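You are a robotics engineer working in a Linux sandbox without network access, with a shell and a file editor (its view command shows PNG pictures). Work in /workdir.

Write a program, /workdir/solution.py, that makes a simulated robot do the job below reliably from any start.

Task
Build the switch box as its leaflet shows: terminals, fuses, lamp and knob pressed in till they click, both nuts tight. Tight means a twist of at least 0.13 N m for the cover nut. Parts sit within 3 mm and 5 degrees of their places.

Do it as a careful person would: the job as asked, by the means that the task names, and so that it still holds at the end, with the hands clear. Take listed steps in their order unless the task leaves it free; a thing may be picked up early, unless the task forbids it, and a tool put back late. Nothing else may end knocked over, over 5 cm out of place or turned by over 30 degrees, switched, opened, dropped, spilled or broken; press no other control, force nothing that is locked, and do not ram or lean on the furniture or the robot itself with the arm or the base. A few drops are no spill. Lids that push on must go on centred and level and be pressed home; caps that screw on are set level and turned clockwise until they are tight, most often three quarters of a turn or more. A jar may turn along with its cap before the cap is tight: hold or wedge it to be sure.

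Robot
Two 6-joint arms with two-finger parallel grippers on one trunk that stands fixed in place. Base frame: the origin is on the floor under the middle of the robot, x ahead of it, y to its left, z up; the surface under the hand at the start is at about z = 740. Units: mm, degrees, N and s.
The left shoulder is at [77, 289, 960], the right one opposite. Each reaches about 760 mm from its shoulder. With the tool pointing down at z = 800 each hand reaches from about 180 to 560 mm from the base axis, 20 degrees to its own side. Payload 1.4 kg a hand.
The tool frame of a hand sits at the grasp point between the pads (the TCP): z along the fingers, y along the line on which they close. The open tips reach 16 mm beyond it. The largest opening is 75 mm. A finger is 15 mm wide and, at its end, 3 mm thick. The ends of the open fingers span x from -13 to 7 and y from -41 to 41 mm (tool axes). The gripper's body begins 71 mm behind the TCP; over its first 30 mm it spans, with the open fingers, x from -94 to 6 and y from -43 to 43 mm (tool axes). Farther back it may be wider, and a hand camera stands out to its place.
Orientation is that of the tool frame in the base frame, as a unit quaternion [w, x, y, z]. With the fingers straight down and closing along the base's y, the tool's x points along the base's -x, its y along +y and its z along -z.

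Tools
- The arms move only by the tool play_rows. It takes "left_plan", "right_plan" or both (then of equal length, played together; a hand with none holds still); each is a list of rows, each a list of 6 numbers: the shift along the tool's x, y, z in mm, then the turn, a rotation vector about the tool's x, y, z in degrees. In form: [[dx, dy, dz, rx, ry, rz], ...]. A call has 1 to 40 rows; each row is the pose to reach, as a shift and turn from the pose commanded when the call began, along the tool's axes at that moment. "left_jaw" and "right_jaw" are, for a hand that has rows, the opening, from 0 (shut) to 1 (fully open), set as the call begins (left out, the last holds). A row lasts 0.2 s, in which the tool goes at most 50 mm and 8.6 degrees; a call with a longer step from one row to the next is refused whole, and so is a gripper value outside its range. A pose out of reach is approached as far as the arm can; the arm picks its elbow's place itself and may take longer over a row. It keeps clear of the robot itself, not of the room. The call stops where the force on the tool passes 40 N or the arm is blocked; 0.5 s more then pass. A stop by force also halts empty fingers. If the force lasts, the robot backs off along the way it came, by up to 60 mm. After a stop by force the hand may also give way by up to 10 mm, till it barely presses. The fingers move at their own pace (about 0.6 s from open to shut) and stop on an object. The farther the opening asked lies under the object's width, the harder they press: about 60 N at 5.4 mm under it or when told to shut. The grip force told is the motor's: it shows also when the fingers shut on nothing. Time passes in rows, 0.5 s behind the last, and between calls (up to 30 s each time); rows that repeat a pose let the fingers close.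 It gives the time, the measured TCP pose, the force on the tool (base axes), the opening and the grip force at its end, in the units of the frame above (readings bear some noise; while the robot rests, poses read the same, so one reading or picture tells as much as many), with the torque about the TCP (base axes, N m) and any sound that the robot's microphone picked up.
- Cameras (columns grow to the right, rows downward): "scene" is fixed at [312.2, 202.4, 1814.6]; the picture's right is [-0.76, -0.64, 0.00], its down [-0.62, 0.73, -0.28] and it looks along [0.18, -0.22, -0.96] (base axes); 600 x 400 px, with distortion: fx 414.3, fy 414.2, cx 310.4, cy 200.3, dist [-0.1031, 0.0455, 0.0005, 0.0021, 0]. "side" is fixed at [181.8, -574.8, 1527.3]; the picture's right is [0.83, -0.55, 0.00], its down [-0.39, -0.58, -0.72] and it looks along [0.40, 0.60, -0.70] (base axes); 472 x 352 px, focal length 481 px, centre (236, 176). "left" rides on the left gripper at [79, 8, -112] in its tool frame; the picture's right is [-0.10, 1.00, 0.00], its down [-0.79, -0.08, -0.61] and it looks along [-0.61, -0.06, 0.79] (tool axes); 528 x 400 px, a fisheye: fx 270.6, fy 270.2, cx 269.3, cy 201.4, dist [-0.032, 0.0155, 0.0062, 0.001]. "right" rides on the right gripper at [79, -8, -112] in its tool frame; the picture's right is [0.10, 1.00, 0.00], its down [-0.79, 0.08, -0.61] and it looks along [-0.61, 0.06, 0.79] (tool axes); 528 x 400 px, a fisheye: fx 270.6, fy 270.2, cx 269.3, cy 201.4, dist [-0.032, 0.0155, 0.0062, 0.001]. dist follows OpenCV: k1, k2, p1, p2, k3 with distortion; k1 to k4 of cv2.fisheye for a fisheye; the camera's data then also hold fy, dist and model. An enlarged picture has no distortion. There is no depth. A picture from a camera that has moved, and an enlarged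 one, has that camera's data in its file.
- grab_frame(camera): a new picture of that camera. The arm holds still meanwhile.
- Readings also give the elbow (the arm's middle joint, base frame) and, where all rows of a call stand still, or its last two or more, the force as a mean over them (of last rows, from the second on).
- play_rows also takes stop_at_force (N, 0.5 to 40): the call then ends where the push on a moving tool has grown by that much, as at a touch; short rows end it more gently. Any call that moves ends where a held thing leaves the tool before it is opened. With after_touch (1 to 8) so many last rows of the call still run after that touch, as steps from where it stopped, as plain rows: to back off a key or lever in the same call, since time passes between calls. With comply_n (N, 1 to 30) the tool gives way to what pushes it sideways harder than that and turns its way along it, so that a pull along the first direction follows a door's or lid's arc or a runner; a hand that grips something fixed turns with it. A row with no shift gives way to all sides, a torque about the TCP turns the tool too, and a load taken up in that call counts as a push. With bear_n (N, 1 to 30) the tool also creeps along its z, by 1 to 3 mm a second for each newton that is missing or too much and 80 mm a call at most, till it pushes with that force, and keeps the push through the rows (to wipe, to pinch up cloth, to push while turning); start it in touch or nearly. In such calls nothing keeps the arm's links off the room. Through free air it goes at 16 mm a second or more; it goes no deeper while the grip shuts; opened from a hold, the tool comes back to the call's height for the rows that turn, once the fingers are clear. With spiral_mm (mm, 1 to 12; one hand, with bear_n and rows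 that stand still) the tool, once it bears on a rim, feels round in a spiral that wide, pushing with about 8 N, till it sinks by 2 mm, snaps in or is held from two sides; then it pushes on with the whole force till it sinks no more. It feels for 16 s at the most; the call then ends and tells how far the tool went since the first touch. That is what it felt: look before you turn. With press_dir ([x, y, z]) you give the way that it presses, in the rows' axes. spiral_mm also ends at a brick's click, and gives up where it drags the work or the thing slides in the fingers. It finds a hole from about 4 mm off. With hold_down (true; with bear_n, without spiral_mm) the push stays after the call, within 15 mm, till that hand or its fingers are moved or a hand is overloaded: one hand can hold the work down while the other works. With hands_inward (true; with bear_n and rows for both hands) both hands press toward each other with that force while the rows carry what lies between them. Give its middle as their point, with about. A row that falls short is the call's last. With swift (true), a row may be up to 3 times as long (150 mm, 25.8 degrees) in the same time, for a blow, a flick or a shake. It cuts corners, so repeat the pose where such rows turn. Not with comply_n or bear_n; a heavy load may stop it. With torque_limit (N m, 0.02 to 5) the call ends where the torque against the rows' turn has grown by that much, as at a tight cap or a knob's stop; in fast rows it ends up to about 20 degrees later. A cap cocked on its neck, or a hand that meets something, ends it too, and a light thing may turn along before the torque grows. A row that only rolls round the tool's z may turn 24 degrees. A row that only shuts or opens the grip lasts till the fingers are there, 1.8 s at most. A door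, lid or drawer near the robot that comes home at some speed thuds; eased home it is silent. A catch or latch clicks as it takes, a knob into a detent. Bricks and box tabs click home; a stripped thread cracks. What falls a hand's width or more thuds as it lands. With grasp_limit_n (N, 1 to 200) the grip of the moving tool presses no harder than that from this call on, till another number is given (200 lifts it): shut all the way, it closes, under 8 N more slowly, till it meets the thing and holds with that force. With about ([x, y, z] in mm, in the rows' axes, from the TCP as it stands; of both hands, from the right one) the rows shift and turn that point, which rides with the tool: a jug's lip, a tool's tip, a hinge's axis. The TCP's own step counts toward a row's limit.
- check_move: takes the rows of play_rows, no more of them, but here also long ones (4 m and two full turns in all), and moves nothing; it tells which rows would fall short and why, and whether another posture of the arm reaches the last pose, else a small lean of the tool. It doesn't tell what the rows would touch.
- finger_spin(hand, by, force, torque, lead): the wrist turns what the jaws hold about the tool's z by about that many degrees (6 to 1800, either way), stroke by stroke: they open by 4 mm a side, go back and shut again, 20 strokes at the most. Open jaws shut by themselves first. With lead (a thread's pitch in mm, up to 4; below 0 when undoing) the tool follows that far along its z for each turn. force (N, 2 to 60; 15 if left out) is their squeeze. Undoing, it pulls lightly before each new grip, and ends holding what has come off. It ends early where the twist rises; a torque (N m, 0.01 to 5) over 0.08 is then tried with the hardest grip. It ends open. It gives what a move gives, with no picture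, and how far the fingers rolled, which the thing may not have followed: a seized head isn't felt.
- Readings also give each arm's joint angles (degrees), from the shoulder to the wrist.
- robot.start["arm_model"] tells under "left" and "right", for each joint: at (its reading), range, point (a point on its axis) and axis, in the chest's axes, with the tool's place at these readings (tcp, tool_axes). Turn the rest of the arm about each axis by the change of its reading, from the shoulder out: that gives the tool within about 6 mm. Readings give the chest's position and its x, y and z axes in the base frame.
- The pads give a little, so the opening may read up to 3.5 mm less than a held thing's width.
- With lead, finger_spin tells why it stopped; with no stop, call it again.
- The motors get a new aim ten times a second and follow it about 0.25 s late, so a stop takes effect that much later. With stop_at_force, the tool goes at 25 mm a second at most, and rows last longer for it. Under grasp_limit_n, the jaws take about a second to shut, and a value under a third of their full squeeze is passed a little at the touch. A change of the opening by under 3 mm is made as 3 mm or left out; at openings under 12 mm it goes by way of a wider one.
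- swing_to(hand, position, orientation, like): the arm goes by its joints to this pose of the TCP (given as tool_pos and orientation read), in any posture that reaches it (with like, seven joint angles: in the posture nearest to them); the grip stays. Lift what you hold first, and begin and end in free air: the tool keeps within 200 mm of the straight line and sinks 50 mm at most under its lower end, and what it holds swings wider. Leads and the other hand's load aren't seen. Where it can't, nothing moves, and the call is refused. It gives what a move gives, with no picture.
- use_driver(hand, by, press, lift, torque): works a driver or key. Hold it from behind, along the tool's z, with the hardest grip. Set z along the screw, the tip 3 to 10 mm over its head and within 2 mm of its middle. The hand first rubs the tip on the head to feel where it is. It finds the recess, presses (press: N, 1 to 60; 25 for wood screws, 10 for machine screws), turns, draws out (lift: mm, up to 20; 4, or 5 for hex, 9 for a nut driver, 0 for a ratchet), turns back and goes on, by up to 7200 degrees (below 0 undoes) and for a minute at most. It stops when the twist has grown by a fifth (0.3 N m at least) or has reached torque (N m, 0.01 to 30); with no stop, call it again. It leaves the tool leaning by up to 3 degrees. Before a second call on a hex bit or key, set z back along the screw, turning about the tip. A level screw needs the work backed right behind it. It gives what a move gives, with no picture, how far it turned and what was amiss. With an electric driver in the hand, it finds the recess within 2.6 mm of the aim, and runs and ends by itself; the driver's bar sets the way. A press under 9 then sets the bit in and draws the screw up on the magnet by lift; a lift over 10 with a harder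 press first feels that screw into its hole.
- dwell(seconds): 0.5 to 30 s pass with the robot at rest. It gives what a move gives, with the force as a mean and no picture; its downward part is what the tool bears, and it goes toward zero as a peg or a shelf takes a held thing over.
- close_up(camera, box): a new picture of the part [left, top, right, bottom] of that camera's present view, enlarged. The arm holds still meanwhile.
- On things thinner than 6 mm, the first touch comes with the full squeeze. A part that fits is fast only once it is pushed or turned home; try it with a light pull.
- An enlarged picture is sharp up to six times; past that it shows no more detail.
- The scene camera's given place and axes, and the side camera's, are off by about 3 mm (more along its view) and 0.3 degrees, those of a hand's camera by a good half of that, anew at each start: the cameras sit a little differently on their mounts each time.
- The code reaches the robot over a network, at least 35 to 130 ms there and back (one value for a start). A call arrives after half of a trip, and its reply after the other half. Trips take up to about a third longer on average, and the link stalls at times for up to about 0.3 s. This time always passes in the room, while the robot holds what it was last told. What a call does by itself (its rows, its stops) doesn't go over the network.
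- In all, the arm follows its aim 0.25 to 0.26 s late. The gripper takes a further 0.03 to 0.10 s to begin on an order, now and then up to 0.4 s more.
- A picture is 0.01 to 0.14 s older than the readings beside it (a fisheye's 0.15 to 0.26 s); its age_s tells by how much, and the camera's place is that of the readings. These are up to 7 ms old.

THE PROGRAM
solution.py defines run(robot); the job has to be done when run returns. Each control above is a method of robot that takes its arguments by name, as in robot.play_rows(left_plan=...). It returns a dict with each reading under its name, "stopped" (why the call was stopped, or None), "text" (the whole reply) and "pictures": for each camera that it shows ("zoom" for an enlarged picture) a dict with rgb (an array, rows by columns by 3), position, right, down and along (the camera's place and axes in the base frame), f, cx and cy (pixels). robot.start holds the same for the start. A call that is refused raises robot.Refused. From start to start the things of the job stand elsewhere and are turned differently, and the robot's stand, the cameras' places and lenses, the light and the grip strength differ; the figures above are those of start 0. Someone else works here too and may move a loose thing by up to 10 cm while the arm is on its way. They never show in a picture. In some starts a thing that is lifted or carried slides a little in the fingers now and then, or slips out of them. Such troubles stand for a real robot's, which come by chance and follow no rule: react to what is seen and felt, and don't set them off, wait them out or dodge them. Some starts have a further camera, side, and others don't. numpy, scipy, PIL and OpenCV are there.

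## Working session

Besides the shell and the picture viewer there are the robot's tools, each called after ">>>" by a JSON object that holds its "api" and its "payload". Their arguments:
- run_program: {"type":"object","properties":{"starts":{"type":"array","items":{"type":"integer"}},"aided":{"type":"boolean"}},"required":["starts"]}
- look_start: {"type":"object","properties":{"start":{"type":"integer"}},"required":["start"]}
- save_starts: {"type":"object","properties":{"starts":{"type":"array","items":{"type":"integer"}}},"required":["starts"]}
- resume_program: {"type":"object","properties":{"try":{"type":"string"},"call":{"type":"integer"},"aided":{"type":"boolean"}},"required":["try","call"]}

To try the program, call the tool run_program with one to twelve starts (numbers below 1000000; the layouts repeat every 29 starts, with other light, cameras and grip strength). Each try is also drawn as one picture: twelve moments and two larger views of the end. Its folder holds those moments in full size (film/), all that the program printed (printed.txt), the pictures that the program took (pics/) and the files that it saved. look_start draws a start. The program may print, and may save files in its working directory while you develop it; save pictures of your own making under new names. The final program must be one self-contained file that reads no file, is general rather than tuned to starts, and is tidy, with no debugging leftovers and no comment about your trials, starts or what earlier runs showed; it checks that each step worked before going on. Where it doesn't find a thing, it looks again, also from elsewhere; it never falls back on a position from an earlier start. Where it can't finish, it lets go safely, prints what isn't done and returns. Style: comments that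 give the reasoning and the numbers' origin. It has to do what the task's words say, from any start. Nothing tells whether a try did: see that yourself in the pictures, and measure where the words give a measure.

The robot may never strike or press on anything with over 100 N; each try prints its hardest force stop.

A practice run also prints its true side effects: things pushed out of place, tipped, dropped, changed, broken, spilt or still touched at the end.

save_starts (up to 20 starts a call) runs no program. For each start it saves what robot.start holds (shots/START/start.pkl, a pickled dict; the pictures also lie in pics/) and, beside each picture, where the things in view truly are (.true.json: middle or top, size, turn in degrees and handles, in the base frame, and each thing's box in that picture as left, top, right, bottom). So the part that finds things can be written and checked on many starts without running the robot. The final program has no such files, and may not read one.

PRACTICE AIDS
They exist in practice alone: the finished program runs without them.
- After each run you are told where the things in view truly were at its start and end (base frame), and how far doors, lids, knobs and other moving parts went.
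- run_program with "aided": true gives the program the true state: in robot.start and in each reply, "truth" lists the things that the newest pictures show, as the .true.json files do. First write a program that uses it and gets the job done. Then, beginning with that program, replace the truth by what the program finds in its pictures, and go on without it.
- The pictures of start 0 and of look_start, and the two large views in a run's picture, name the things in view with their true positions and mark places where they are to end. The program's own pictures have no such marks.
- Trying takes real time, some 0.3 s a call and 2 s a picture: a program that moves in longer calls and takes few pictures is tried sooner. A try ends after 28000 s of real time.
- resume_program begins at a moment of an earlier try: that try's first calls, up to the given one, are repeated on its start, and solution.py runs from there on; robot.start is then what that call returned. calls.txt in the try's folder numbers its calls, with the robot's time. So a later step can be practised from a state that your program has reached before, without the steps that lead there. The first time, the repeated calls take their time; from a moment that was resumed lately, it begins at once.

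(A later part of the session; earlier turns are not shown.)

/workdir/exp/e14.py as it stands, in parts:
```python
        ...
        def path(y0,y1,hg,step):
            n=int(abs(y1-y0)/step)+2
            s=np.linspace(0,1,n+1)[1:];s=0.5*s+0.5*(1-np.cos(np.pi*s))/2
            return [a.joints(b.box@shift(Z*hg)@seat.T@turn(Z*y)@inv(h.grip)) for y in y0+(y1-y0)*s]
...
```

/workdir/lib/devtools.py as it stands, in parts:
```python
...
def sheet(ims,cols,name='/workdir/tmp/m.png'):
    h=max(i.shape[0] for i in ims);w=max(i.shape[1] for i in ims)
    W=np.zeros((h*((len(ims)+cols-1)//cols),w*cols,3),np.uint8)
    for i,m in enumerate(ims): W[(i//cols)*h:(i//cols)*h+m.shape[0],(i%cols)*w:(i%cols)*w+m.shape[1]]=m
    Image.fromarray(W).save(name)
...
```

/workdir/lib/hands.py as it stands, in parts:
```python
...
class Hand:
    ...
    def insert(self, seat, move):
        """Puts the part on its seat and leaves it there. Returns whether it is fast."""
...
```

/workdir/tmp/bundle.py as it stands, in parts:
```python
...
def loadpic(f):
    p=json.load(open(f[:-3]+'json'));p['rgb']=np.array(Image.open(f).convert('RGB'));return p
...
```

```bash
cd /workdir; sed -n 240,460p lib/hands.py; cat exp/dev.py lib/tracing.py lib/devtools.py
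```

```text
        miss = arm.miss(T, foot)
        trace('laid', miss, arm.force)
        self.release()
        part.T = shift(-miss[:3] * [1, 1, 0]) @ move.end

    def put_back(self):
        """Sets the part down where it was taken, however it sits in the fingers now."""
        points = apply(self.taken_at @ self.grip, self.part.kind.shape.skin)
        T = shift(Z * max(0, (self.bench.floor(points, self.part) - points[:, 2]).max() - 1)) @ self.taken_at
        self.travel(self.arm.joints(shift(Z * LIFT) @ T))
        self.arm.go(T, 30)
        self.release()

    def withdraw(self):
        """Leaves off whatever was going on, with the fingers empty, and parks."""
        arm = self.arm
        if self.part and (self.part.seated or arm.opening < 5):
            self.release()
        elif self.clearance(arm.tool(), arm.opening) < 20:
            self.relax()
            self.rise()
        if self.part:
            self.put_back()
        self.park()

    # Seating

    def land(self, seat, end, aside):
        """Lines the part up over `end` (box's frame), a little aside, and lowers it past the first touch.

        Returns the tool's pose when the part is home and the part's foot in the tool's frame, or None if the arm
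        would not stand where it should."""
        arm, bench = self.arm, self.bench

        def poised():
            foot = apply(self.grip, self.part.kind.foot)
            return arm.raised(bench.box @ shift(aside + Z * seat.entry) @ end @ inv(self.grip), foot, seat.gap), foot
        for _ in range(3):
            self.sight((bench.box @ end)[:3, 3])
            if norm(arm.miss(*poised())[:3]) < 6:
                break
            arm.go(poised()[0])
        self.check_grip()
        above, foot = poised()
        if arm.settle(above, foot, seat.within, 7) > 2.5:
            return None
        arm.play(arm.lowering(seat.gap + 7 - arm.miss(above, foot)[2], foot))
        bench.doubt = 2.0
        trace('landed', aside, arm.miss(bench.box @ end @ inv(self.grip), foot), arm.force, arm.q)
        return bench.box @ shift(aside) @ end @ inv(self.grip), foot

    def press(self, home, point, force, height=0.0):
        """Presses down toward a height over the pose `home`. Returns the height that a point of the tool gets to."""
        self.arm.ramp(self.arm.pressing(shift(Z * height) @ home, point, force), 3)
        trace('press', force, self.arm.miss(home, point), self.arm.force, self.arm.sounds)
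        return FLEX * force - self.arm.miss(home, point)[2]

    def enter(self, seat, end):
        """Gets the part started on its seat, trying a little to each side in turn, and slides it as far as it goes."""
        arm = self.arm
        self.carry(self.bench.box @ end)
        asides = [m * mm * axis for mm in (0.6, 1.2) for axis in seat.tight for m in (0, -1, 1)]
        for aside in asides[:9]:
            arm.sounds.clear()
            landing = self.land(seat, end, aside)
            if landing:
                home, foot = landing
                height = -arm.miss(home, foot)[2]
                # A chamfer may need a push to guide the part in.
                for force in (2, 7) if seat.fastening == 'click' else (2,):
                    if height > seat.entry - 1.8:
                        height = self.press(home, foot, force, seat.entry - 2)
                if height < seat.entry - 1.8 and norm(arm.miss(home, foot)[:2]) < 5:
                    if height > seat.loose + 3:
                        arm.go(shift(Z * seat.loose) @ home, 25)
                        trace('slid', arm.miss(home, foot), arm.force)
                    return home, foot
                self.relax()
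                arm.go(arm.raised(shift(Z * seat.entry) @ home, foot, seat.gap), 25)
        raise Mishap('the %s does not go in' % self.part.name)

    def press_home(self, seat, home, point):
        """Presses a part home. Returns whether it is fast: has clicked, if it is to."""
        if seat.fastening != 'click':
            self.press(home, point, 5)
            return seat.fastening == 'push'
        for force in CLICK_FORCES:
            self.press(home, point, force)
            if any('snap' in sound for sound in self.arm.sounds):
                return True
        return False

    def insert(self, seat, move):
        """Puts the part on its seat and leaves it there. Returns whether it is fast."""
        part, end = self.part, inv(self.bench.box) @ move.end
        if seat.fastening == 'thread':
            end = seat.T @ turn(Z * np.mean(self.stroke_ends(seat, move)))
        home, foot = self.enter(seat, end)
        part.T, part.seated = self.bench.box @ end, True
        move.end = part.T
        fast = self.press_home(seat, home, foot)
        self.release()
        return fast

    def hover(self, part, move, opening=None):
        """Goes to where the hand was before it seated the part, and finds the box from there."""
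        q = self.arm.joints(shift(Z * LIFT) @ frame(move.end[:3, :3], part.T[:3, 3]) @ move.grasp)
        if np.abs(q - self.arm.q).max() > 12 or opening is not None:
            self.travel(q, opening)
        seated, part.seated = part.seated, part.kind is not COVER      # the cover is not to be checked against itself
        try:
            self.sight(part.T[:3, 3])
        finally:
            part.seated = seated

    def inspect(self, part, seat, move):
        """Looks how a seated part stands. Returns its height over the seat."""
        self.hover(part, move)
        home = part.kind.nearest_twin(self.bench.box @ seat.T, part.T)
        fit = self.refit(part, [home, shift(Z * 0.6 * seat.entry) @ home], (1, 3, 1.5, 1.5))
        off = untwist(inv(home) @ fit.T)
        trace('INSPECT', part.name, off, fit.found)
        if fit.found < 0.35 or norm(off[:2]) > 4:
            part.seated = False
            raise Mishap('the %s is not on its seat' % part.name)
        # The cover's holes have some play on the studs, about as much as a picture errs.
        part.T = home @ twist(off * [0.5, 0.5, 0, 0, 0, 0.5 * (not part.kind.round)])
        return off[2]

    def push(self, part, seat, move, height):
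        """Presses a part home with the tips of the shut fingers. Returns whether it is fast."""
        arm = self.arm
        R = (move.end @ move.grasp)[:3, :3]
        point = np.array([0.5 - 6 * np.clip(10 * R[2, 0], -1, 1), 0, TIP])      # the tips' lower corner
        home = frame(R, apply(part.T, part.kind.crown) - R @ point)
        above = arm.raised(shift(Z * max(height, 0)) @ home, point, 5)
        arm.jaws(0)
        arm.go(above)
        arm.settle(above, point, (1.2, 3, 3, 5), 4)
        arm.sounds.clear()
        arm.play(arm.lowering(9 - arm.miss(above, point)[2], point))
        self.bench.doubt = 2.0
        fast = self.press_home(seat, home, point)
        self.relax()
        arm.go(shift(Z * LIFT) @ move.end @ move.grasp, 50)
        return fast

    # Screwing

    def stroke_ends(self, seat, move):
        """The nut's yaws between which the arm can follow it, held by the move's grasp, and keep clear."""
        T = self.bench.box @ seat.T
        start, span = (value[0] for value in strokes(self.arm, T, move.grasp[None]))
        ends = []
        for sense in (1, -1):
            yaws = start - span / 2 + sense * np.arange(0, min(span / 2 - 3, 81), 8)
            clear = itertools.takewhile(lambda yaw: self.reachable(T @ turn(Z * yaw) @ move.grasp, move.width + NUT_ROOM, move.part), yaws)
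            ends.append([yaws[0], *clear][-1])
        return ends

    def screw(self, nut, seat, move, height):
        """Turns a nut down that stands `height` mm over its seat, and tightens it. Returns whether it is tight.

        It is run down by a grip so light that the fingers slip on it before the box would turn along."""
        arm, bench = self.arm, self.bench
        first, last = self.stroke_ends(seat, move)
        foot, opening, bias = apply(inv(move.grasp), NUT.foot), move.width + NUT_ROOM, np.zeros(3)
        if first - last < 30:
            raise Mishap('there is no room to turn the nut')

        def pose(yaw, offset=(0, 0, 0)):
            return shift(offset) @ bench.box @ shift(Z * (max(height, 0) + 0.5)) @ seat.T @ turn(Z * yaw) @ move.grasp

        def sweep(start, end, step, offset=np.zeros(3)):
            share = np.linspace(0, 1, int(abs(end - start) / step) + 3)[1:]
            share = share / 2 + (1 - np.cos(np.pi * share)) / 4
            return [arm.joints(pose(start + (end - start) * s, offset * s)) for s in share]
        self.travel(arm.joints(shift(Z * LIFT) @ pose(first)), opening)
        self.sight(nut.T[:3, 3])
        arm.go(pose(first, Z * 14))
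        arm.settle(pose(first, Z * 14), foot, (1.5, 4, 2, 5), 3)
        arm.go(pose(first), 25)
        height += 0.3
        for count in itertools.count(1):
            if norm(arm.miss(pose(first), foot)[:3]) > 2.5:
                arm.settle(pose(first), foot, (1.8, 1.8, 3, 8), 3)
            if height < 0:
                break
            arm.load = -5, foot
            arm.follow([arm.q] * 4 + sweep(first, last, 12), 0, rests=2, swift=True, grasp_limit_n=LIGHT_GRIP)
            trace('stroke', count, height, arm.miss(pose(last), foot), arm.torque, arm.force, arm.opening, arm.squeeze)
            held, arm.load, bench.doubt = self.holding(), (0, None), 2.0
            height -= PITCH * (first - last) / 360
            # The quick way back ends a little off, and always alike.
            arm.follow([arm.q] * 2 + sweep(last, first, 16, bias), opening, swift=True)
            bias = np.clip(bias + 0.6 * arm.miss(pose(first), foot)[:3], -5, 5)
            trace('back', arm.miss(pose(first), foot), bias)
            if not held:
                raise Mishap('the fingers miss the nut')
            if count % 5 == 0:
                self.sight(nut.T[:3, 3])
        # With the hardest grip, the push keeps the box from turning. The joints' friction reads as up to 0.1 N m.
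        arm.jaws(0, grasp_limit_n=HARDEST_GRIP)
        self.part, self.grip, bench.doubt, twists = nut, inv(move.grasp), 2.0, []
        arm.load, start = (-12, foot), arm.tool()
        for degrees in np.arange(6, first - last, 6):
            arm.follow([arm.joints(turn(-Z * degrees, apply(start, foot)) @ start)], rests=1)
            twists.append(arm.torque[2])
            trace('tighten', degrees, arm.torque, arm.force, arm.squeeze, arm.miss(start, foot), arm.sounds)
            tight = self.holding() and (twists[-1] > TIGHT + 0.17 or min([0, 0, *twists][-3:]) > TIGHT + 0.08)
            if tight:
                break
        self.release()
        return tight
import sys;sys.path.insert(0,'/workdir/lib')
import job,hands,tracing,numpy as np
from tracing import *
RESUME=None      # (run folder, call)
NUTS=True
def truth(name):
    t=S['robot'].truth
    if not t: return ''
    t=t if isinstance(t,list) else t['things']
    return [(x['centre'],x['foot_top_z'],x['yaw'],x['tilt']) for x in t if x['name'] in (name,'switch box') and x['centre'][2]>768 and abs(x['centre'][0]-520)<70]
insp=hands.Hand.inspect
def inspect(self,part,seat,move):
    h=insp(self,part,seat,move);trace('   truth',truth(part.name));return h
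hands.Hand.inspect=inspect
if not NUTS:
    fin=job.Job.finish
    def finish(self,seat,move,fast):
        if seat.fastening!='thread': return fin(self,seat,move,fast)
        self.use(move.arm).inspect(move.part,seat,move);move.part.done=True;return True
    job.Job.finish=finish
def run(robot):
    if not RESUME: return job.run(Counting(robot))
    j=restore(robot,*RESUME);j.troubles=job.Mishap,job.Blocked,robot.Refused
    n=sum(p.done for p in j.bench.parts);j.steps=j.steps[len(j.steps)-12+n:];j.prepare=lambda:None
    job.Job,J=(lambda robot:j),job.Job
    tracing.checkpoint0=tracing.checkpoint
    def ck(o,tag):
        job.Job=J;p=o.__dict__.pop('prepare',None);tracing.checkpoint(o,tag)
    job.checkpoint=ck
    job.run(S['robot'])
"""Development only: lines with trace(...) are stripped from the final program."""
import numpy as np,os,time,pickle
np.set_printoptions(precision=2,suppress=True,linewidth=250)
S=dict(n=0,on=False,robot=None,t0=time.time(),pics=True)
def fmt(a):
    if isinstance(a,(float,np.floating)): return f'{a:.2f}'
    return str(a)
def trace(*a,view=None,items=()):
    if not S['on']: return
    tag=''
    if view is not None and S['pics']:
        from devtools import draw,Image
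        S['n']+=1;tag=f" #{S['n']}";os.makedirs('dbg',exist_ok=True)
        Image.fromarray(draw(view,items,1.5,1.4)).save(f"dbg/{S['n']:03d}.jpg",quality=88)
        import things
        names={id(getattr(things,k)):k for k in('BOX','FIXTURES')};names.update({id(k.shape):k.name for k in vars(things).values() if type(k).__name__=='Kind'})
        def nm(sh): return names.get(id(sh),'gripper')
        with open(f"dbg/{S['n']:03d}.pkl",'wb') as f: pickle.dump(dict(what=a[0],call=S['robot'].calls if S['robot'] else 0,rgb=view.rgb,f=view.f,centre=view.centre,T=view.T,items=[(nm(i[0]),i[1]) for i in items],screens=[(nm(sh),T,g,sh.high[1] if nm(sh)!='gripper' else 2*(abs(sh.hulls[0][0,1])-.4)) for sh,T,g in view.screens]),f)
    r=S['robot']
    with open('trace.txt','a') as f: print(f"[{r.calls if r else ''} {time.time()-S['t0']:.0f}s]",*map(fmt,a),tag,file=f)
class Counting:
    def __init__(s,robot): s.r=robot;s.start=robot.start;s.Refused=robot.Refused;s.calls=0;s.time=0;s.truth=robot.start.get('truth');S['robot']=s;S['on']=True
    def __getattr__(s,n):
        f=getattr(s.r,n)
        def g(**k):
            r=f(**k);s.calls+=1;s.last=r
            if r.get('truth'): s.truth=r['truth']
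            s.time=r.get('time_s',getattr(s,'time',0))
            return r
        return g

def checkpoint(obj,tag=''):
    """Saves the program's state, so that resume_program can go on from this call."""
    r=S['robot']
    if not S['on'] or r is None: return
    os.makedirs('ckpt',exist_ok=True)
    class P(pickle.Pickler):
        def persistent_id(s,o):
            if o is r: return 'robot'
            if o is r.Refused: return 'refused'
            if type(o).__name__=='Kind': return 'kind:'+o.name
            if isinstance(o,dict) and 'pictures' in o and 'text' in o: return 'reply'
    with open(f'ckpt/{r.calls:04d}.pkl','wb') as f: P(f).dump((obj,S['n']))
    trace('CKPT',r.calls,tag,'t=',getattr(r,'time',0))
def restore(robot,name,call):
    import things
    r=Counting(robot);r.calls=call
    class U(pickle.Unpickler):
        def persistent_load(s,i):
            if i=='robot': return r
            if i=='refused': return robot.Refused
            if i=='reply': return robot.start
            return getattr(things,i[5:].upper())
    obj,S['n']=U(open(f'/workdir/runs/{name}/ckpt/{call:04d}.pkl','rb')).load()
    return obj
import sys,json,glob,pickle,time
from things import *
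from PIL import Image
np.set_printoptions(precision=2,suppress=True,linewidth=200)
KINDS={'cover panel':COVER,'cable grommet':GROMMET,'cover nut':NUT,'fuse carrier':FUSE,'pilot lamp':LAMP,'fluted knob':KNOB,'grey terminal':TERMINAL,'blue terminal':TERMINAL,'green terminal':TERMINAL}
TONES={'cover panel':'pale','cable grommet':'dark','cover nut':'brass','fuse carrier':'pale','pilot lamp':'red','fluted knob':'dark','grey terminal':'pale','blue terminal':'blue','green terminal':'green'}
def truth_of(i):
    th={}
    for f in glob.glob(f'/workdir/shots/{i%29}/pics/*.true.json'):
        for t in json.load(open(f))['things']: th[(t['name'],tuple(t['centre']))]=t
    return list(th.values())
def truth_bench(th):
    c=[t for t in th if t['name']=='switch box'][0]['centre'];B=shift([c[0],c[1],752]);parts=[]
    for t in th:
        if t['name'] in KINDS:
            k=KINDS[t['name']];T=shift(t['centre'])@turn(Z*(t['yaw']+90))@turn(X*t['tilt'])
            if k is COVER: T=shift([t['centre'][0],t['centre'][1],767])
            parts.append(Part(t['name'],k,TONES[t['name']],T))
    return Bench(parts,B,B)
class FakeRobot:
    def __init__(s,i): s.start=pickle.load(open(f'/workdir/shots/{i}/start.pkl','rb'))
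def draw(view,items,scale=1,gain=1.0):
    im=np.clip(cv2.resize(view.rgb,None,fx=scale,fy=scale,interpolation=cv2.INTER_CUBIC)*gain,0,255).astype(np.uint8)
    for it in items:
        sh,T=it[:2];col=it[2] if len(it)>2 else (255,0,255)
        p,t=view.visible(sh,T)
        for u,v in (view.project(apply(T,p))+.5)*scale-.5:
            cv2.circle(im,(int(u*16),int(v*16)),10,col,-1,cv2.LINE_AA,4)
    return im
def sheet(ims,cols,name='/workdir/tmp/m.png'):
    h=max(i.shape[0] for i in ims);w=max(i.shape[1] for i in ims)
    W=np.zeros((h*((len(ims)+cols-1)//cols),w*cols,3),np.uint8)
    for i,m in enumerate(ims): W[(i//cols)*h:(i//cols)*h+m.shape[0],(i%cols)*w:(i%cols)*w+m.shape[1]]=m
    Image.fromarray(W).save(name)
def describe(m,B):
    def tl(T):
        T=T@m.grasp;return f"{'CD' if T[2,0]<0 else 'BD'}{angle(T[:3,2],-Z):.0f}"
    e=inv(B)@m.end
    return f"{m.arm.hand[0]} w{m.width:.0f} d{m.part.kind.depths[m.index]} {tl(m.start)}>{tl(m.end)} ({m.costs[0]:.1f},{m.costs[1]:.1f})"+('' if m.last else f"@{e[0,3]:.0f},{e[1,3]:.0f},{e[2,3]:.0f}")

def load_dbg(f):
    import things
    d=pickle.load(open(f,'rb'))
    def sh(n,w=0): return gripper_shape(round(w)) if n=='gripper' else getattr(things,n) if n.isupper() else getattr(things,n.upper()).shape
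    v=View(dict(rgb=d['rgb'],f=d['f'],cx=d['centre'][0]+.5,cy=d['centre'][1]+.5),d['T'],[(sh(n,w),T,g) for n,T,g,w in d['screens']])
    return d['what'],v,d['items']
```

```bash
cd /workdir; grep -e PLAN -e TROUBLE -e INSPECT -e truth -e SURVEY -e CKPT runs/026*/trace.txt | cut -c1-260; ls runs/026*; cat tmp/p2.py; cat tmp/f3.py; cat tmp/f4.py
```

```text
[21 20s] SURVEY missing []  #1
[44 75s] CKPT 44 green terminal t= 71.90 
[44 83s] PLAN green terminal ['r w40 d4.0 BD0>BD0 (0.0,0.0)@-130,-150,7', 'r w40 d1.5 BD35>CD55 (0.0,0.0)@-130,-150,14', 'r w40 d7.0 CD35>CD35 (0.0,0.1)'] 
[94 200s] INSPECT green terminal [-0.09 -0.54  0.13  0.98  0.19 -0.02] 0.80 
[94 200s]    truth [([537.0, -14.0, 771.0], [757.0, 785.0], -90.0, 0), ([521.0, -30.0, 781.0], [752.0, 810.0], -90.0, 0)] 
[94 200s] CKPT 94 blue terminal t= 166.30 
[94 202s] PLAN blue terminal ['r w14 d10.0 CD0>BD0 (0.0,0.0)@-129,89,14', 'l w40 d1.5 CD40>CD40 (0.0,0.2)'] 
[135 317s] INSPECT blue terminal [ 0.02 -0.19  0.33  2.22 -0.21 -0.4 ] 0.81 
[135 317s]    truth [([537.0, 3.0, 771.0], [757.0, 785.0], 89.0, 0), ([521.0, -30.0, 781.0], [752.0, 810.0], -90.0, 0)] 
[135 317s] CKPT 135 grey terminal t= 252.60 
[135 321s] PLAN grey terminal ['r w40 d1.5 CD35>CD35 (0.1,0.1)@-129,-170,7', 'r w40 d1.5 BD35>CD55 (0.0,0.0)@-129,-170,14', 'l w40 d7.0 CD40>CD40 (0.0,0.9)'] 
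[159 390s] TROUBLE grey terminal the grey terminal has slid too far in the fingers 
[180 429s] SURVEY missing ['fluted knob']  #38
[180 431s] PLAN grey terminal ['l w40 d1.5 CD45>BD45 (0.2,0.0)@-130,90,14', 'l w40 d7.0 CD40>CD40 (0.0,0.9)'] 
[217 528s] TROUBLE grey terminal the grey terminal does not sit in the fingers as it should 
[240 572s] SURVEY missing ['fluted knob']  #48
[240 573s] PLAN grey terminal ['l w40 d1.5 CD25>CD25 (0.0,0.9)'] 
[263 633s] INSPECT grey terminal [-0.01  0.3   0.92 -0.78 -0.57  0.59] 0.58 
[263 633s]    truth [([537.0, 21.0, 771.0], [757.0, 785.0], 90.0, 0), ([521.0, -29.0, 781.0], [752.0, 810.0], -90.0, 0)] 
[263 633s] CKPT 263 fuse carrier t= 500.00 
[263 635s] PLAN fuse carrier ['r w42 d4.0 BD5>BD5 (0.0,0.0)@-129,-172,9', 'r w42 d4.0 BD35>CD55 (0.0,0.7)'] 
[270 650s] TROUBLE fuse carrier the fingers meet something at the fuse carrier 
[288 668s] SURVEY missing ['fluted knob']  #57
[288 669s] PLAN fuse carrier ['r w42 d4.0 CD20>CD20 (0.0,0.0)@-128,-172,9', 'r w42 d4.0 BD35>CD55 (0.0,0.7)'] 
[308 726s] TROUBLE fuse carrier the fingers meet something at the fuse carrier 
[326 747s] SURVEY missing ['fluted knob']  #61
[326 749s] PLAN fuse carrier ['r w42 d4.0 BD0>CD0 (0.0,0.0)@-128,-172,9', 'r w42 d4.0 BD35>CD55 (0.0,0.7)'] 
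[346 796s] TROUBLE fuse carrier the fingers meet something at the fuse carrier 
[364 818s] SURVEY missing ['fluted knob']  #65
[364 821s] PLAN fuse carrier ['r w42 d4.0 BD0>CD0 (0.0,0.0)@-128,-172,9', 'r w42 d4.0 BD35>CD55 (0.0,0.7)'] 
[416 966s] INSPECT fuse carrier [ 0.31 -0.35 -0.83 -0.83 -0.01 -0.05] 0.85 
[416 966s]    truth [([536.0, -46.0, 774.0], [760.0, 789.0], -90.0, 1), ([520.0, -30.0, 781.0], [752.0, 810.0], -90.0, 0)] 
[416 966s] CKPT 416 fuse carrier t= 742.40 
[416 967s] PLAN fuse carrier ['r w18 d1.5 CD20>CD20 (0.0,0.2)'] 
[441 1030s] INSPECT fuse carrier [ 0.09 -0.27 -3.23 -0.92 -0.54 -0.17] 0.57 
[441 1030s]    truth [([536.0, -46.0, 774.0], [760.0, 789.0], -90.0, 1), ([536.0, -76.0, 774.0], [760.0, 789.0], -90.0, 1), ([521.0, -30.0, 781.0], [752.0, 810.0], -90.0, 0)] 
[441 1030s] CKPT 441 cable grommet t= 779.90 
[441 1030s] PLAN cable grommet ['l w13 d10.0 CD15>CD15 (0.0,0.0)'] 
[464 1081s] INSPECT cable grommet [-0.46  0.51 -0.43 -0.17  0.23  0.14] 0.91 
[464 1081s]    truth [([491.0, 61.0, 781.0], [768.0, 793.0], 90.0, 0), ([521.0, -30.0, 781.0], [752.0, 810.0], -90.0, 0)] 
[464 1081s] CKPT 464 cable grommet t= 819.80 
[464 1081s] PLAN cable grommet ['r w13 d10.0 CD15>CD15 (0.0,0.0)'] 
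[489 1135s] INSPECT cable grommet [ 0.31  0.25 -0.15  0.37  0.25  0.59] 0.79 
[489 1135s]    truth [([490.0, -119.0, 781.0], [768.0, 793.0], -90.0, 0), ([491.0, 61.0, 781.0], [768.0, 793.0], 90.0, 0), ([520.0, -30.0, 781.0], [752.0, 810.0], -90.0, 0)] 
[489 1135s] CKPT 489 cover panel t= 862.70 
[489 1135s] PLAN cover panel ['l w60 d10.0 CD35>CD35 (0.0,0.1)'] 
[514 1195s] INSPECT cover panel [-0.18 -0.16 -1.46 -0.01  0.22 -0.19] 0.95 
[514 1195s]    truth [([520.0, -30.0, 806.0], [794.0, 818.0], -91.0, 0), ([520.0, -30.0, 781.0], [752.0, 810.0], -90.0, 0)] 
[514 1195s] CKPT 514 cover nut t= 905.30 
[514 1196s] PLAN cover nut ['l w21 d4.0 CD20>CD20 (0.0,0.2)'] 
[542 1274s] INSPECT cover nut [ 0.14  0.71  7.04  0.34 -0.12  0.  ] 0.56 
[542 1274s]    truth [([520.0, 47.0, 809.0], [802.0, 817.0], 171.0, 0), ([520.0, -29.0, 781.0], [752.0, 810.0], -90.0, 0)] 
[612 1659s] INSPECT cover nut [ 0.13  1.11  1.77  0.62 -0.03  0.01] 0.57 
[612 1659s]    truth [([522.0, 46.0, 803.0], [796.0, 811.0], 152.0, 0), ([521.0, -30.0, 781.0], [752.0, 810.0], -91.0, 0)] 
[612 1659s] CKPT 612 cover nut t= 1150.50 
[612 1660s] PLAN cover nut ['r w21 d4.0 CD15>CD15 (0.0,0.1)'] 
[638 1721s] INSPECT cover nut [-0.22  0.29  7.5   0.72  0.18  0.  ] 0.58 
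[638 1721s]    truth [([522.0, 46.0, 803.0], [796.0, 811.0], 152.0, 0), ([519.0, -106.0, 809.0], [802.0, 817.0], -15.0, 0), ([520.0, -30.0, 781.0], [752.0, 810.0], -91.0, 0)] 
[740 2155s] INSPECT cover nut [-0.32  0.74  2.27  0.82  0.11  0.  ] 0.58 
[740 2155s]    truth [([521.0, 45.0, 803.0], [796.0, 811.0], 151.0, 0), ([516.0, -107.0, 803.0], [796.0, 811.0], -40.0, 0), ([518.0, -31.0, 781.0], [752.0, 810.0], -92.0, 0)] 
[740 2155s] CKPT 740 fluted knob t= 1417.60 
[740 2155s] TROUBLE fluted knob no fluted knob is to be seen 
[756 2169s] SURVEY missing []  #133
[756 2171s] PLAN fluted knob ['l w27 d1.5 CD60>BD20 (0.1,0.0)'] 
[758 2178s] TROUBLE fluted knob the fluted knob is not where it was 
[774 2192s] SURVEY missing []  #135
[774 2194s] PLAN fluted knob ['r w27 d1.5 CD61>BD20 (0.1,0.0)'] 
[776 2202s] TROUBLE fluted knob the fluted knob is not where it was 
[792 2215s] SURVEY missing []  #137
[792 2217s] PLAN fluted knob ['l w27 d1.5 CD45>BD35 (0.0,0.2)'] 
[794 2224s] TROUBLE fluted knob the fluted knob is not where it was 
[810 2239s] SURVEY missing []  #139
[810 2241s] PLAN fluted knob ['r w27 d1.5 CD45>BD35 (0.0,0.2)'] 
[812 2248s] TROUBLE fluted knob the fluted knob is not where it was 
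[828 2262s] SURVEY missing []  #141
[828 2266s] PLAN fluted knob ['r w27 d7.0 CD35>CD45 (0.0,0.0)@-126,-34,14', 'l w27 d1.5 CD55>BD35 (0.0,0.2)'] 
[830 2275s] TROUBLE fluted knob the fluted knob is not where it was 
[846 2287s] SURVEY missing []  #143
[846 2289s] PLAN fluted knob ['r w27 d1.5 CD33>BD50 (0.2,0.4)'] 
[848 2296s] TROUBLE fluted knob the fluted knob is not where it was 
[864 2309s] SURVEY missing []  #145
[864 2312s] PLAN fluted knob ['l w27 d7.0 CD45>CD55 (0.0,0.1)@-136,205,14', 'r w27 d1.5 CD50>BD40 (0.0,0.2)'] 
[866 2321s] TROUBLE fluted knob the fluted knob is not where it was 
[882 2334s] SURVEY missing []  #147
[882 2337s] PLAN fluted knob ['r w27 d7.0 CD35>CD30 (0.7,0.0)@-122,-134,14', 'l w27 d1.5 CD55>BD35 (0.0,0.2)'] 
[884 2345s] TROUBLE fluted knob the fluted knob is not where it was 
[900 2359s] SURVEY missing []  #149
[900 2361s] PLAN fluted knob ['l w27 d1.5 CD33>BD50 (0.5,0.4)'] 
[902 2368s] TROUBLE fluted knob the fluted knob is not where it was 
calls.txt
ckpt
dbg
film
film.png
pics
printed.txt
solution.py
trace.txt
"""Plans the whole job offline on the stored benches."""
import sys,time;sys.path.insert(0,'/workdir/lib')
from devtools import *
from job import *
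import tracing
B=pickle.load(open('/workdir/tmp/benches.pkl','rb'))
class R(FakeRobot): Refused=KeyError
for i in [int(a) for a in sys.argv[1:] if a.isdigit()] or range(29):
    j=Job(R(i));b=j.bench
    if i in B: b.board,b.box,ps=B[i]
    else: tb=truth_bench(truth_of(i));b.board=b.box=tb.box;ps=[(p.name,p.T) for p in tb.parts]
    ps=list(ps)
    for p in b.parts:
        k=[n for n,(name,T) in enumerate(ps) if name==p.name][0];p.T=ps.pop(k)[1]
    out=[];tot=0;t0=time.time()
    for p,seat in j.steps:
        t=time.time()
        try: pl=j.plan(p.name,seat,[])
        except Mishap as e: out.append(f'  NONE {e}');continue
        tot+=len(pl);worst=max(max(m.costs[0],m.costs[1]-(0 if not m.last else .6)) for m in pl)
        extra=''
        if seat.fastening=='thread': e=j.hands[pl[-1].arm].stroke_ends(seat,pl[-1]);extra=f' stroke {e[0]-e[1]:.0f}'
        if '-v' in sys.argv or len(pl)>3 or worst>0.9 or extra and e[0]-e[1]<100: out.append(f"   {p.name[:8]} {time.time()-t:.1f}s "+' | '.join(describe(m,b.box) for m in pl)+extra)
        q=pl[0].part;q.T=b.box@seat.T;q.seated=True
    print(i,'moves',tot,f'{time.time()-t0:.0f}s',*['\n'+o for o in out],flush=True)
import sys;sys.path.insert(0,'/workdir/tmp')
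from bundle import *
from finding import *
import tracing,os
want=[int(a) for a in sys.argv[1:] if a.isdigit()];ims=[]
if os.path.exists('trace.txt'): os.remove('trace.txt')
tracing.S['on']=True
crops=[]
def crop(f,c,p,n):
    c=f.project(c);k=3;S=270
    v=View(dict(rgb=cv2.warpAffine(f.rgb,np.array([[k,0,S/2-k*c[0]],[0,k,S/2-k*c[1]]]),(S,S),flags=cv2.INTER_CUBIC),f=f.f*k,cx=(f.centre[0]-c[0])*k+S/2+.5,cy=(f.centre[1]-c[1])*k+S/2+.5),f.T)
    crops.extend([cv2.putText(draw(v,[],1,1.2),str(n),(3,18),0,.6,(255,255,255),1),draw(v,[(p.kind.shape,p.T)] if p.T is not None else [],1,1.2)])
for n,(c,f),th in scenes():
    if want and n not in want: continue
    t0=time.time();tb=truth_bench(th);trace('SCENE',n)
    bc=locate(c,BOX,shift((520,20,752)),160);board=locate(f,GROUND,bc.T,20,8);dz=752-board.T[2,3];f.T=shift(Z*dz)@f.T;board.T=shift(Z*dz)@board.T;box=locate(f,BOX,board.T,10)
    parts=[Part(p.name,p.kind,p.tone) for p in tb.parts];b=Bench(parts,board.T,box.T)
    cov=locate(f,COVER.shape,b.at(*COVER_REST,15),20);b.cover.T=cov.T;t1=time.time()
    miss=Finder(f,b,[p for p in parts if p.T is None]).find()
    off=tb.box@inv(board.T);bad=[]
    for p in parts:
        if p.T is None:
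            for t in th:
                if t['name']==p.name: crop(f,apply(inv(off),t['centre']),p,n)
        if p.T is None or p.kind is COVER: continue
        T=off@p.T;t=min([t for t in th if t['name']==p.name],key=lambda t:norm(t['centre']-T[:3,3]))
        d=T[:3,3]-t['centre'];dt=angle(T[:3,2],Z)-t['tilt']
        if norm(d)>3.5 or abs(dt)>7: bad.append(f"{p.name[:9]} d={d.round(0)} tilt {angle(T[:3,2],Z):.0f}/{t['tilt']}");crop(f,apply(inv(off),t['centre']),p,n)
    if bad or miss: print(n,f'{t1-t0:.1f}+{time.time()-t1:.1f}s',f'{dz:.1f} {bc.found:.2f} {box.found:.2f} {board.found:.2f} {cov.found:.2f}',untwist(inv(board.T)@box.T)[[0,1,5]].round(1),'MISSING '+str([p.name for p in miss]) if miss else '',bad,flush=True)
    f.screens=[]
    if want: ims.append(draw(f,[(p.kind.shape,p.T) for p in parts if p.T is not None]+[(BOX,b.box),(FIXTURES,b.board),(GROUND,b.board)]))
if ims: sheet(ims,1)
if crops: sheet(crops[:36],6,'/workdir/tmp/c.png')
"""Stores the benches that the Finder gets from the saved scenes."""
import sys;sys.path.insert(0,'/workdir/tmp')
from bundle import *
from finding import *
out={}
for n,(c,f),th in scenes():
    if n>28: continue
    tb=truth_bench(th)
    bc=locate(c,BOX,shift((520,20,752)),160);board=locate(f,GROUND,bc.T,20,8);dz=752-board.T[2,3];f.T=shift(Z*dz)@f.T;board.T=shift(Z*dz)@board.T;box=locate(f,BOX,board.T,10)
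    parts=[Part(p.name,p.kind,p.tone) for p in tb.parts];b=Bench(parts,board.T,box.T)
    b.cover.T=locate(f,COVER.shape,b.at(*COVER_REST,15),20).T
    Finder(f,b,[p for p in parts if p.T is None]).find()
    out[n]=(b.board,b.box,[(p.name,p.T) for p in parts])
pickle.dump(out,open('/workdir/tmp/benches.pkl','wb'));print(sorted(out))
```

```bash
cd /workdir; ls runs/026*/pics | head -40; ls runs/026*/pics | wc -l; head -c 900 runs/026*/pics/$(ls runs/026*/pics | grep json | grep zoom | head -1); head -30 runs/026*/calls.txt | cut -c1-160; cat tmp/bundle.py | head -40; ls runs/017*/pics | head -30
```

```text
000_left.json
000_left.png
000_right.json
000_right.png
000_scene.json
000_scene.png
000_side.json
000_side.png
003_zoom.json
003_zoom.png
004_zoom.json
004_zoom.png
005_zoom.json
005_zoom.png
006_zoom.json
006_zoom.png
007_zoom.json
007_zoom.png
008_zoom.json
008_zoom.png
009_zoom.json
009_zoom.png
010_zoom.json
010_zoom.png
011_zoom.json
011_zoom.png
012_zoom.json
012_zoom.png
013_zoom.json
013_zoom.png
014_zoom.json
014_zoom.png
015_zoom.json
015_zoom.png
016_zoom.json
016_zoom.png
017_zoom.json
017_zoom.png
018_zoom.json
018_zoom.png
736
{"position": [814.6, -184.4, 2078.6], "right": [0.3826, 0.9239, 0.0], "down": [0.8826, -0.3655, -0.2958], "along": [-0.2733, 0.1132, -0.9552], "f": 1215.3, "cx": 298.9, "cy": 213.5, "age_s": 0.077}1 1.9 s swing_to
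2 3.3 s swing_to
3 3.4 s close_up
4 3.5 s close_up
5 3.6 s close_up
6 3.7 s close_up
7 4.0 s close_up
8 4.1 s close_up
9 4.2 s close_up
10 4.3 s close_up
11 4.4 s close_up
12 4.5 s close_up
13 4.6 s close_up
14 4.7 s close_up
15 4.8 s close_up
16 4.9 s close_up
17 5.0 s close_up
18 5.0 s close_up
19 5.1 s close_up
20 5.2 s close_up
21 5.3 s close_up
22 18.8 s play_rows
23 18.9 s close_up
24 19.1 s close_up
25 23.6 s play_rows
26 23.7 s close_up
27 28.9 s play_rows
28 28.9 s close_up
29 32.7 s play_rows
30 32.8 s close_up
import sys;sys.path.insert(0,'/workdir/lib')
from devtools import *
from types import SimpleNamespace as NS
def loadpic(f):
    p=json.load(open(f[:-3]+'json'));p['rgb']=np.array(Image.open(f).convert('RGB'));return p
def loadview(f):
    p=loadpic(f);return View(p,camera_frame(p))
def bundle(build,par,groups,free,blurs=(4,3,2,1.5,1.2,1.2),sig=2.):
    p0=dict(par);par=dict(par)
    for blur in blurs:
      for it in range(2):
        sh=build(NS(**par));n=len(free);N=n+6*len(groups);H=np.zeros((N,N));b=np.zeros(N);fs=[]
        shs=[build(NS(**dict(par,**{k:par[k]+1e-3}))) for k in free]
        for g,(views,T,*_) in enumerate(groups):
            for v in views:
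                p,t=v.visible(sh,T)
                if len(p)<4: continue
                eye=apply(inv(T),v.T[:3,3]);E=sh.edges(eye)[0];keep=cKDTree(E).query(p)[1]
                miss,w,S=v.misses(p,t,T,blur)
                J=np.zeros((len(p),N));J[:,n+6*g:n+6*g+6]=S
                for i,s2 in enumerate(shs):
                    e=s2.edges(eye)[0]
                    if len(e)==len(E): J[:,i]=((e[keep]-p)/1e-3*S[:,:3]).sum(1)
                H+=(J*w[:,None]).T@J/blur**2;b+=(J*w[:,None]).T@miss/blur**2;fs.append(w.mean())
        H[range(n),range(n)]+=1/sig**2;b[:n]+=np.array([p0[k]-par[k] for k in free])/sig**2
        H[range(n,N),range(n,N)]+=1e-2
        for g,G in enumerate(groups):
            if len(G)>2:
                K=np.linalg.inv(G[3])*4;sl=slice(n+6*g,n+6*g+6);H[sl,sl]+=K;b[sl]-=K@untwist(inv(G[2])@G[1])
        d=np.linalg.solve(H,b)
        for i,k in enumerate(free): par[k]+=d[i]
        for g in range(len(groups)): groups[g][1]=groups[g][1]@twist(d[n+6*g:n+6*g+6])
    sd=np.sqrt(np.diag(np.linalg.inv(H)))
    print(' '.join(f'{k}={par[k]:.2f}({sd[i]:.2f})' for i,k in enumerate(free)),'found',np.round(np.mean(fs),2),np.round(fs[-6:],2))
    return par
def pnp(view,obj,uv):
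    K=np.array([[view.f,0,view.centre[0]],[0,view.f,view.centre[1]],[0,0,1]])
    ok,r,t=cv2.solvePnP(np.array(obj,float),np.array(uv,float),K,None,flags=cv2.SOLVEPNP_SQPNP)
    return view.T@frame(cv2.Rodrigues(r)[0],t.ravel())

runs/017_start0/pics:
000_left.json
000_left.png
000_right.json
000_right.png
000_scene.json
000_scene.png
000_side.json
000_side.png
003_zoom.json
003_zoom.png
004_zoom.json
004_zoom.png
005_zoom.json
005_zoom.png
006_zoom.json
006_zoom.png
007_zoom.json
007_zoom.png
008_zoom.json
008_zoom.png
009_zoom.json
009_zoom.png
010_zoom.json
010_zoom.png
011_zoom.json
011_zoom.png
012_zoom.json
012_zoom.png
013_zoom.json
```

```bash
cd /workdir; sed -n 40,80p tmp/bundle.py; grep -c close_up runs/017*/calls.txt runs/018_*/calls.txt | head -5; cat runs/017_start0/solution.py | head -60; ls -d runs/0{17,18,19,20}*; python3 - <<'E'
import sys;sys.path.insert(0,'/workdir/tmp')
from bundle import *
ims=[]
for k in range(7,22):
    p=loadpic(f'/workdir/runs/026_start5/pics/{k:03d}_zoom.png');print(k,p['rgb'].shape,p['rgb'].mean(axis=(0,1)).round(0),np.percentile(p['rgb'],[1,50,99]),p['f'])
    ims.append(cv2.resize(p['rgb'],None,fx=.5,fy=.5,interpolation=cv2.INTER_AREA))
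sheet(ims,5)
E
```

```text
def scenes():
    for f in sorted(glob.glob('/workdir/runs/*/scene.pkl'),key=lambda f:int(f.split('start')[1].split('/')[0])):
        d=pickle.load(open(f,'rb'));n=int(f.split('start')[1].split('/')[0])
        yield n,[View(v,v['T']) for v in d['views']],truth_of(n)
runs/017_start0/calls.txt:18
runs/017_start29/calls.txt:12
runs/018_start1/calls.txt:18
runs/018_start10/calls.txt:20
runs/018_start11/calls.txt:16
import sys;sys.path.insert(0,'/workdir/lib')
from devtools import *
from hands import *
def run(robot):
    th=robot.start['truth'] if isinstance(robot.start['truth'],list) else robot.start['truth']['things']
    for h in SIDE: Arm(robot,h).swing(PARKED*[SIDE[h],1,1,1,1,1])
    by=[t for t in th if t['name']=='assembly board'][0]['centre'][1]
    def grid(x0,x1,y0,y1,z): return np.array(list(itertools.product(np.linspace(x0,x1,30),np.linspace(y0,y1,50),[z])))
    t=time.time()
    v0=scene_view(robot,grid(330,720,-300,330,752),2.5,1.0)
    v=scene_view(robot,grid(521-235,521+185,by-385,by+400,752),5.5,2.0)
    lens=robot.start['pictures']['scene']
    lf=[t for t in th if 'leaflet' in t['name']]
    if lf:
        c=np.array(lf[0]['centre']);robot.close_up(camera='scene',box=zoom_box(lens,apply(inv(camera_frame(lens)),c+np.array([[20,-60,30],[20,60,30]]))))
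    r=robot.grab_frame(camera='scene')
    pickle.dump(dict(views=[dict(rgb=x.rgb,f=x.f,cx=x.centre[0]+.5,cy=x.centre[1]+.5,T=x.T) for x in(v0,v)],truth=r['truth']),open('scene.pkl','wb'))
    Image.fromarray(v.rgb).save('mosaic.png');print(time.time()-t)
runs/017_start0
runs/017_start29
runs/018_start1
runs/018_start10
runs/018_start11
runs/018_start12
runs/018_start2
runs/018_start3
runs/018_start34
runs/018_start35
runs/018_start4
runs/018_start7
runs/018_start8
runs/018_start9
runs/019_start13
runs/019_start14
runs/019_start15
runs/019_start16
runs/019_start17
runs/019_start18
runs/019_start19
runs/019_start20
runs/019_start21
runs/019_start22
runs/019_start23
runs/019_start24
runs/020_start25
runs/020_start26
runs/020_start27
runs/020_start28
runs/020_start33
7 (396, 600, 3) [74. 72. 66.] [ 17.  75. 154.] 2631.2
8 (396, 600, 3) [133. 116.  92.] [ 54. 107. 199.] 2656.1
9 (396, 600, 3) [147. 123.  96.] [ 51. 120. 253.] 2631.2
10 (396, 600, 3) [135. 116.  92.] [ 16. 119. 184.] 2606.8
11 (396, 600, 3) [104.  93.  76.] [ 10.  99. 192.] 2665.6
12 (396, 600, 3) [138. 126. 109.] [ 36. 100. 253.] 2681.5
13 (396, 600, 3) [128. 114.  99.] [ 23.  98. 255.] 2665.6
14 (396, 600, 3) [168. 157. 141.] [ 26. 159. 232.] 2659.3
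15 (396, 600, 3) [139. 124. 107.] [ 55. 120. 189.] 2653.0
16 (396, 600, 3) [139. 129. 117.] [ 25.  99. 242.] 2671.9
17 (396, 600, 3) [147. 136. 120.] [ 18. 122. 246.] 2653.0
18 (396, 600, 3) [176. 169. 154.] [ 46. 186. 244.] 2637.4Traceback (most recent call last):
  File "<stdin>", line 5, in <module>
  File "/workdir/tmp/bundle.py", line 5, in loadpic
    p=json.load(open(f[:-3]+'json'));p['rgb']=np.array(Image.open(f).convert('RGB'));return p
                ~~~~^^^^^^^^^^^^^^^
FileNotFoundError: [Errno 2] No such file or directory: '/workdir/runs/026_start5/pics/019_zoom.json'
```

View /workdir/tmp/m.png

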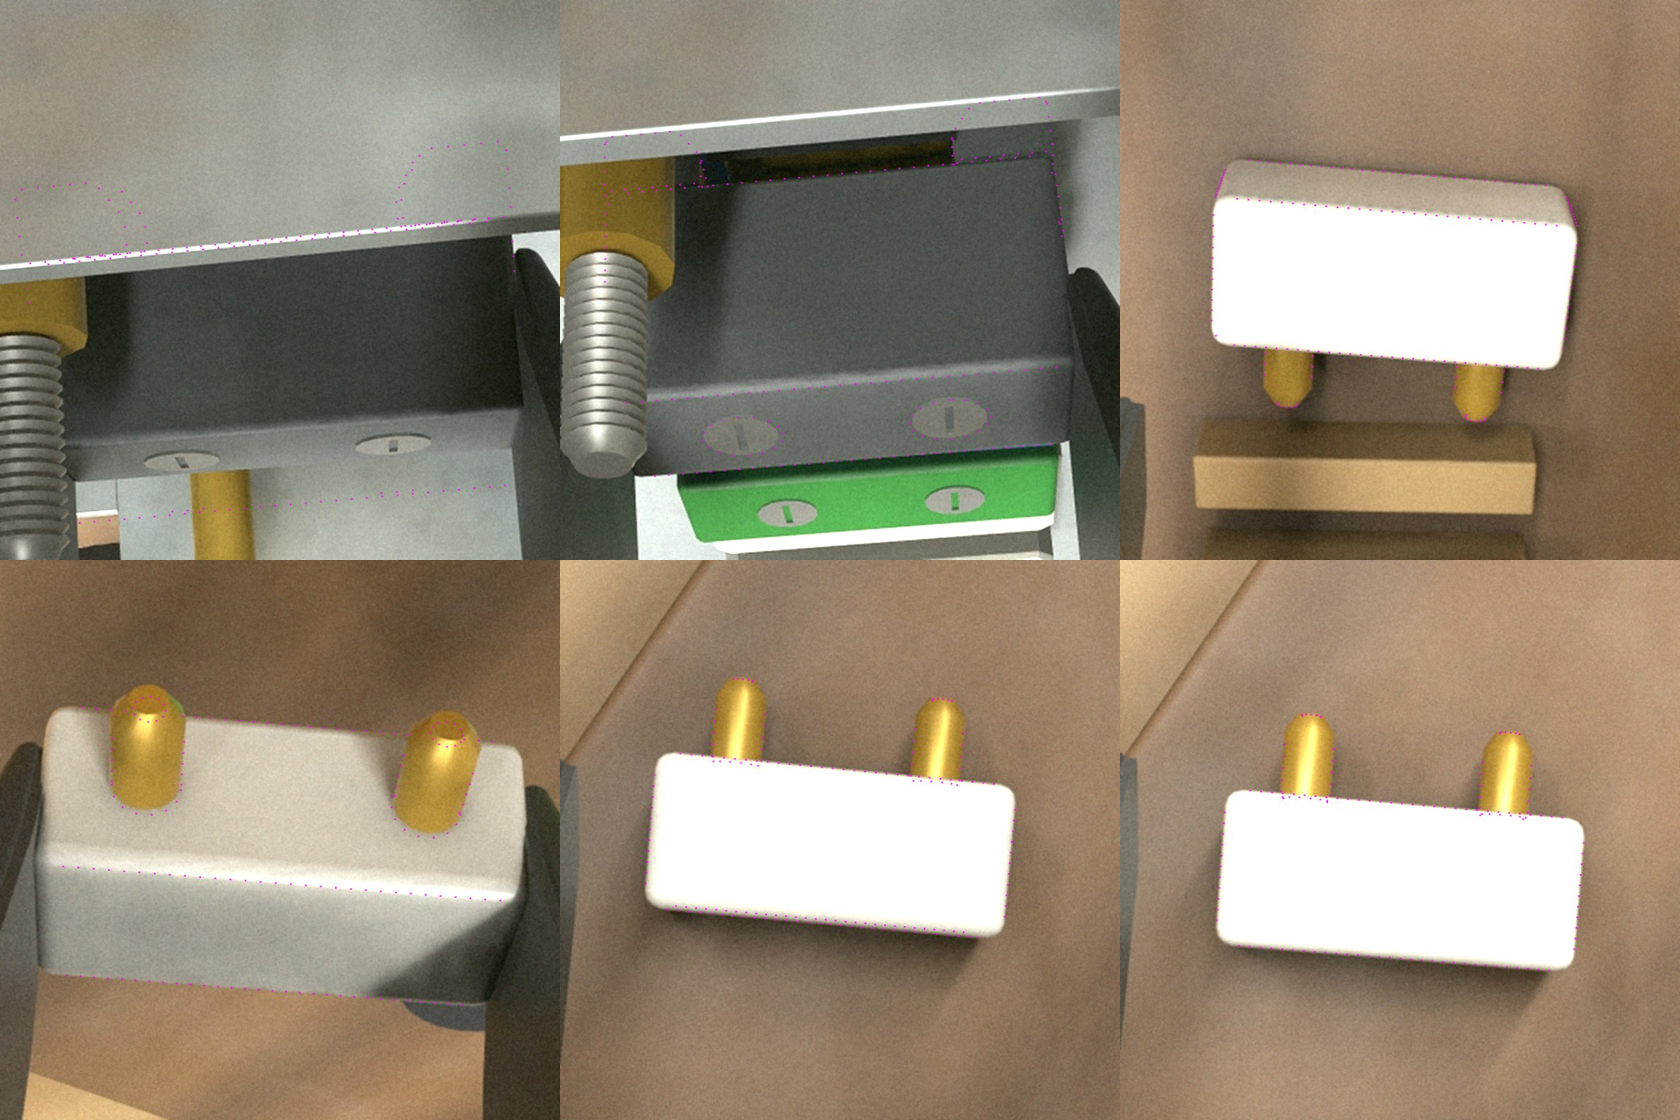

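```bash
cd /workdir; ls runs/026*/pics | sed -n 36,60p | tr '\n' ' '; python3 - <<'E'
import sys;sys.path.insert(0,'/workdir/tmp')
from bundle import *
ims=[]
for k in range(7,19):
    p=loadpic(f'/workdir/runs/026_start5/pics/{k:03d}_zoom.png')
    ims.append(cv2.resize(p['rgb'],None,fx=.5,fy=.5,interpolation=cv2.INTER_AREA))
sheet(ims,4)
E
```

```text
016_zoom.png 017_zoom.json 017_zoom.png 018_zoom.json 018_zoom.png 020_zoom.json 020_zoom.png 021_zoom.json 021_zoom.png 022_zoom.json 022_zoom.png 025_zoom.json 025_zoom.png 026_zoom.json 026_zoom.png 028_zoom.json 028_zoom.png 031_zoom.json 031_zoom.png 033_zoom.json 033_zoom.png 036_zoom.json 036_zoom.png 041_zoom.json 041_zoom.png 
```

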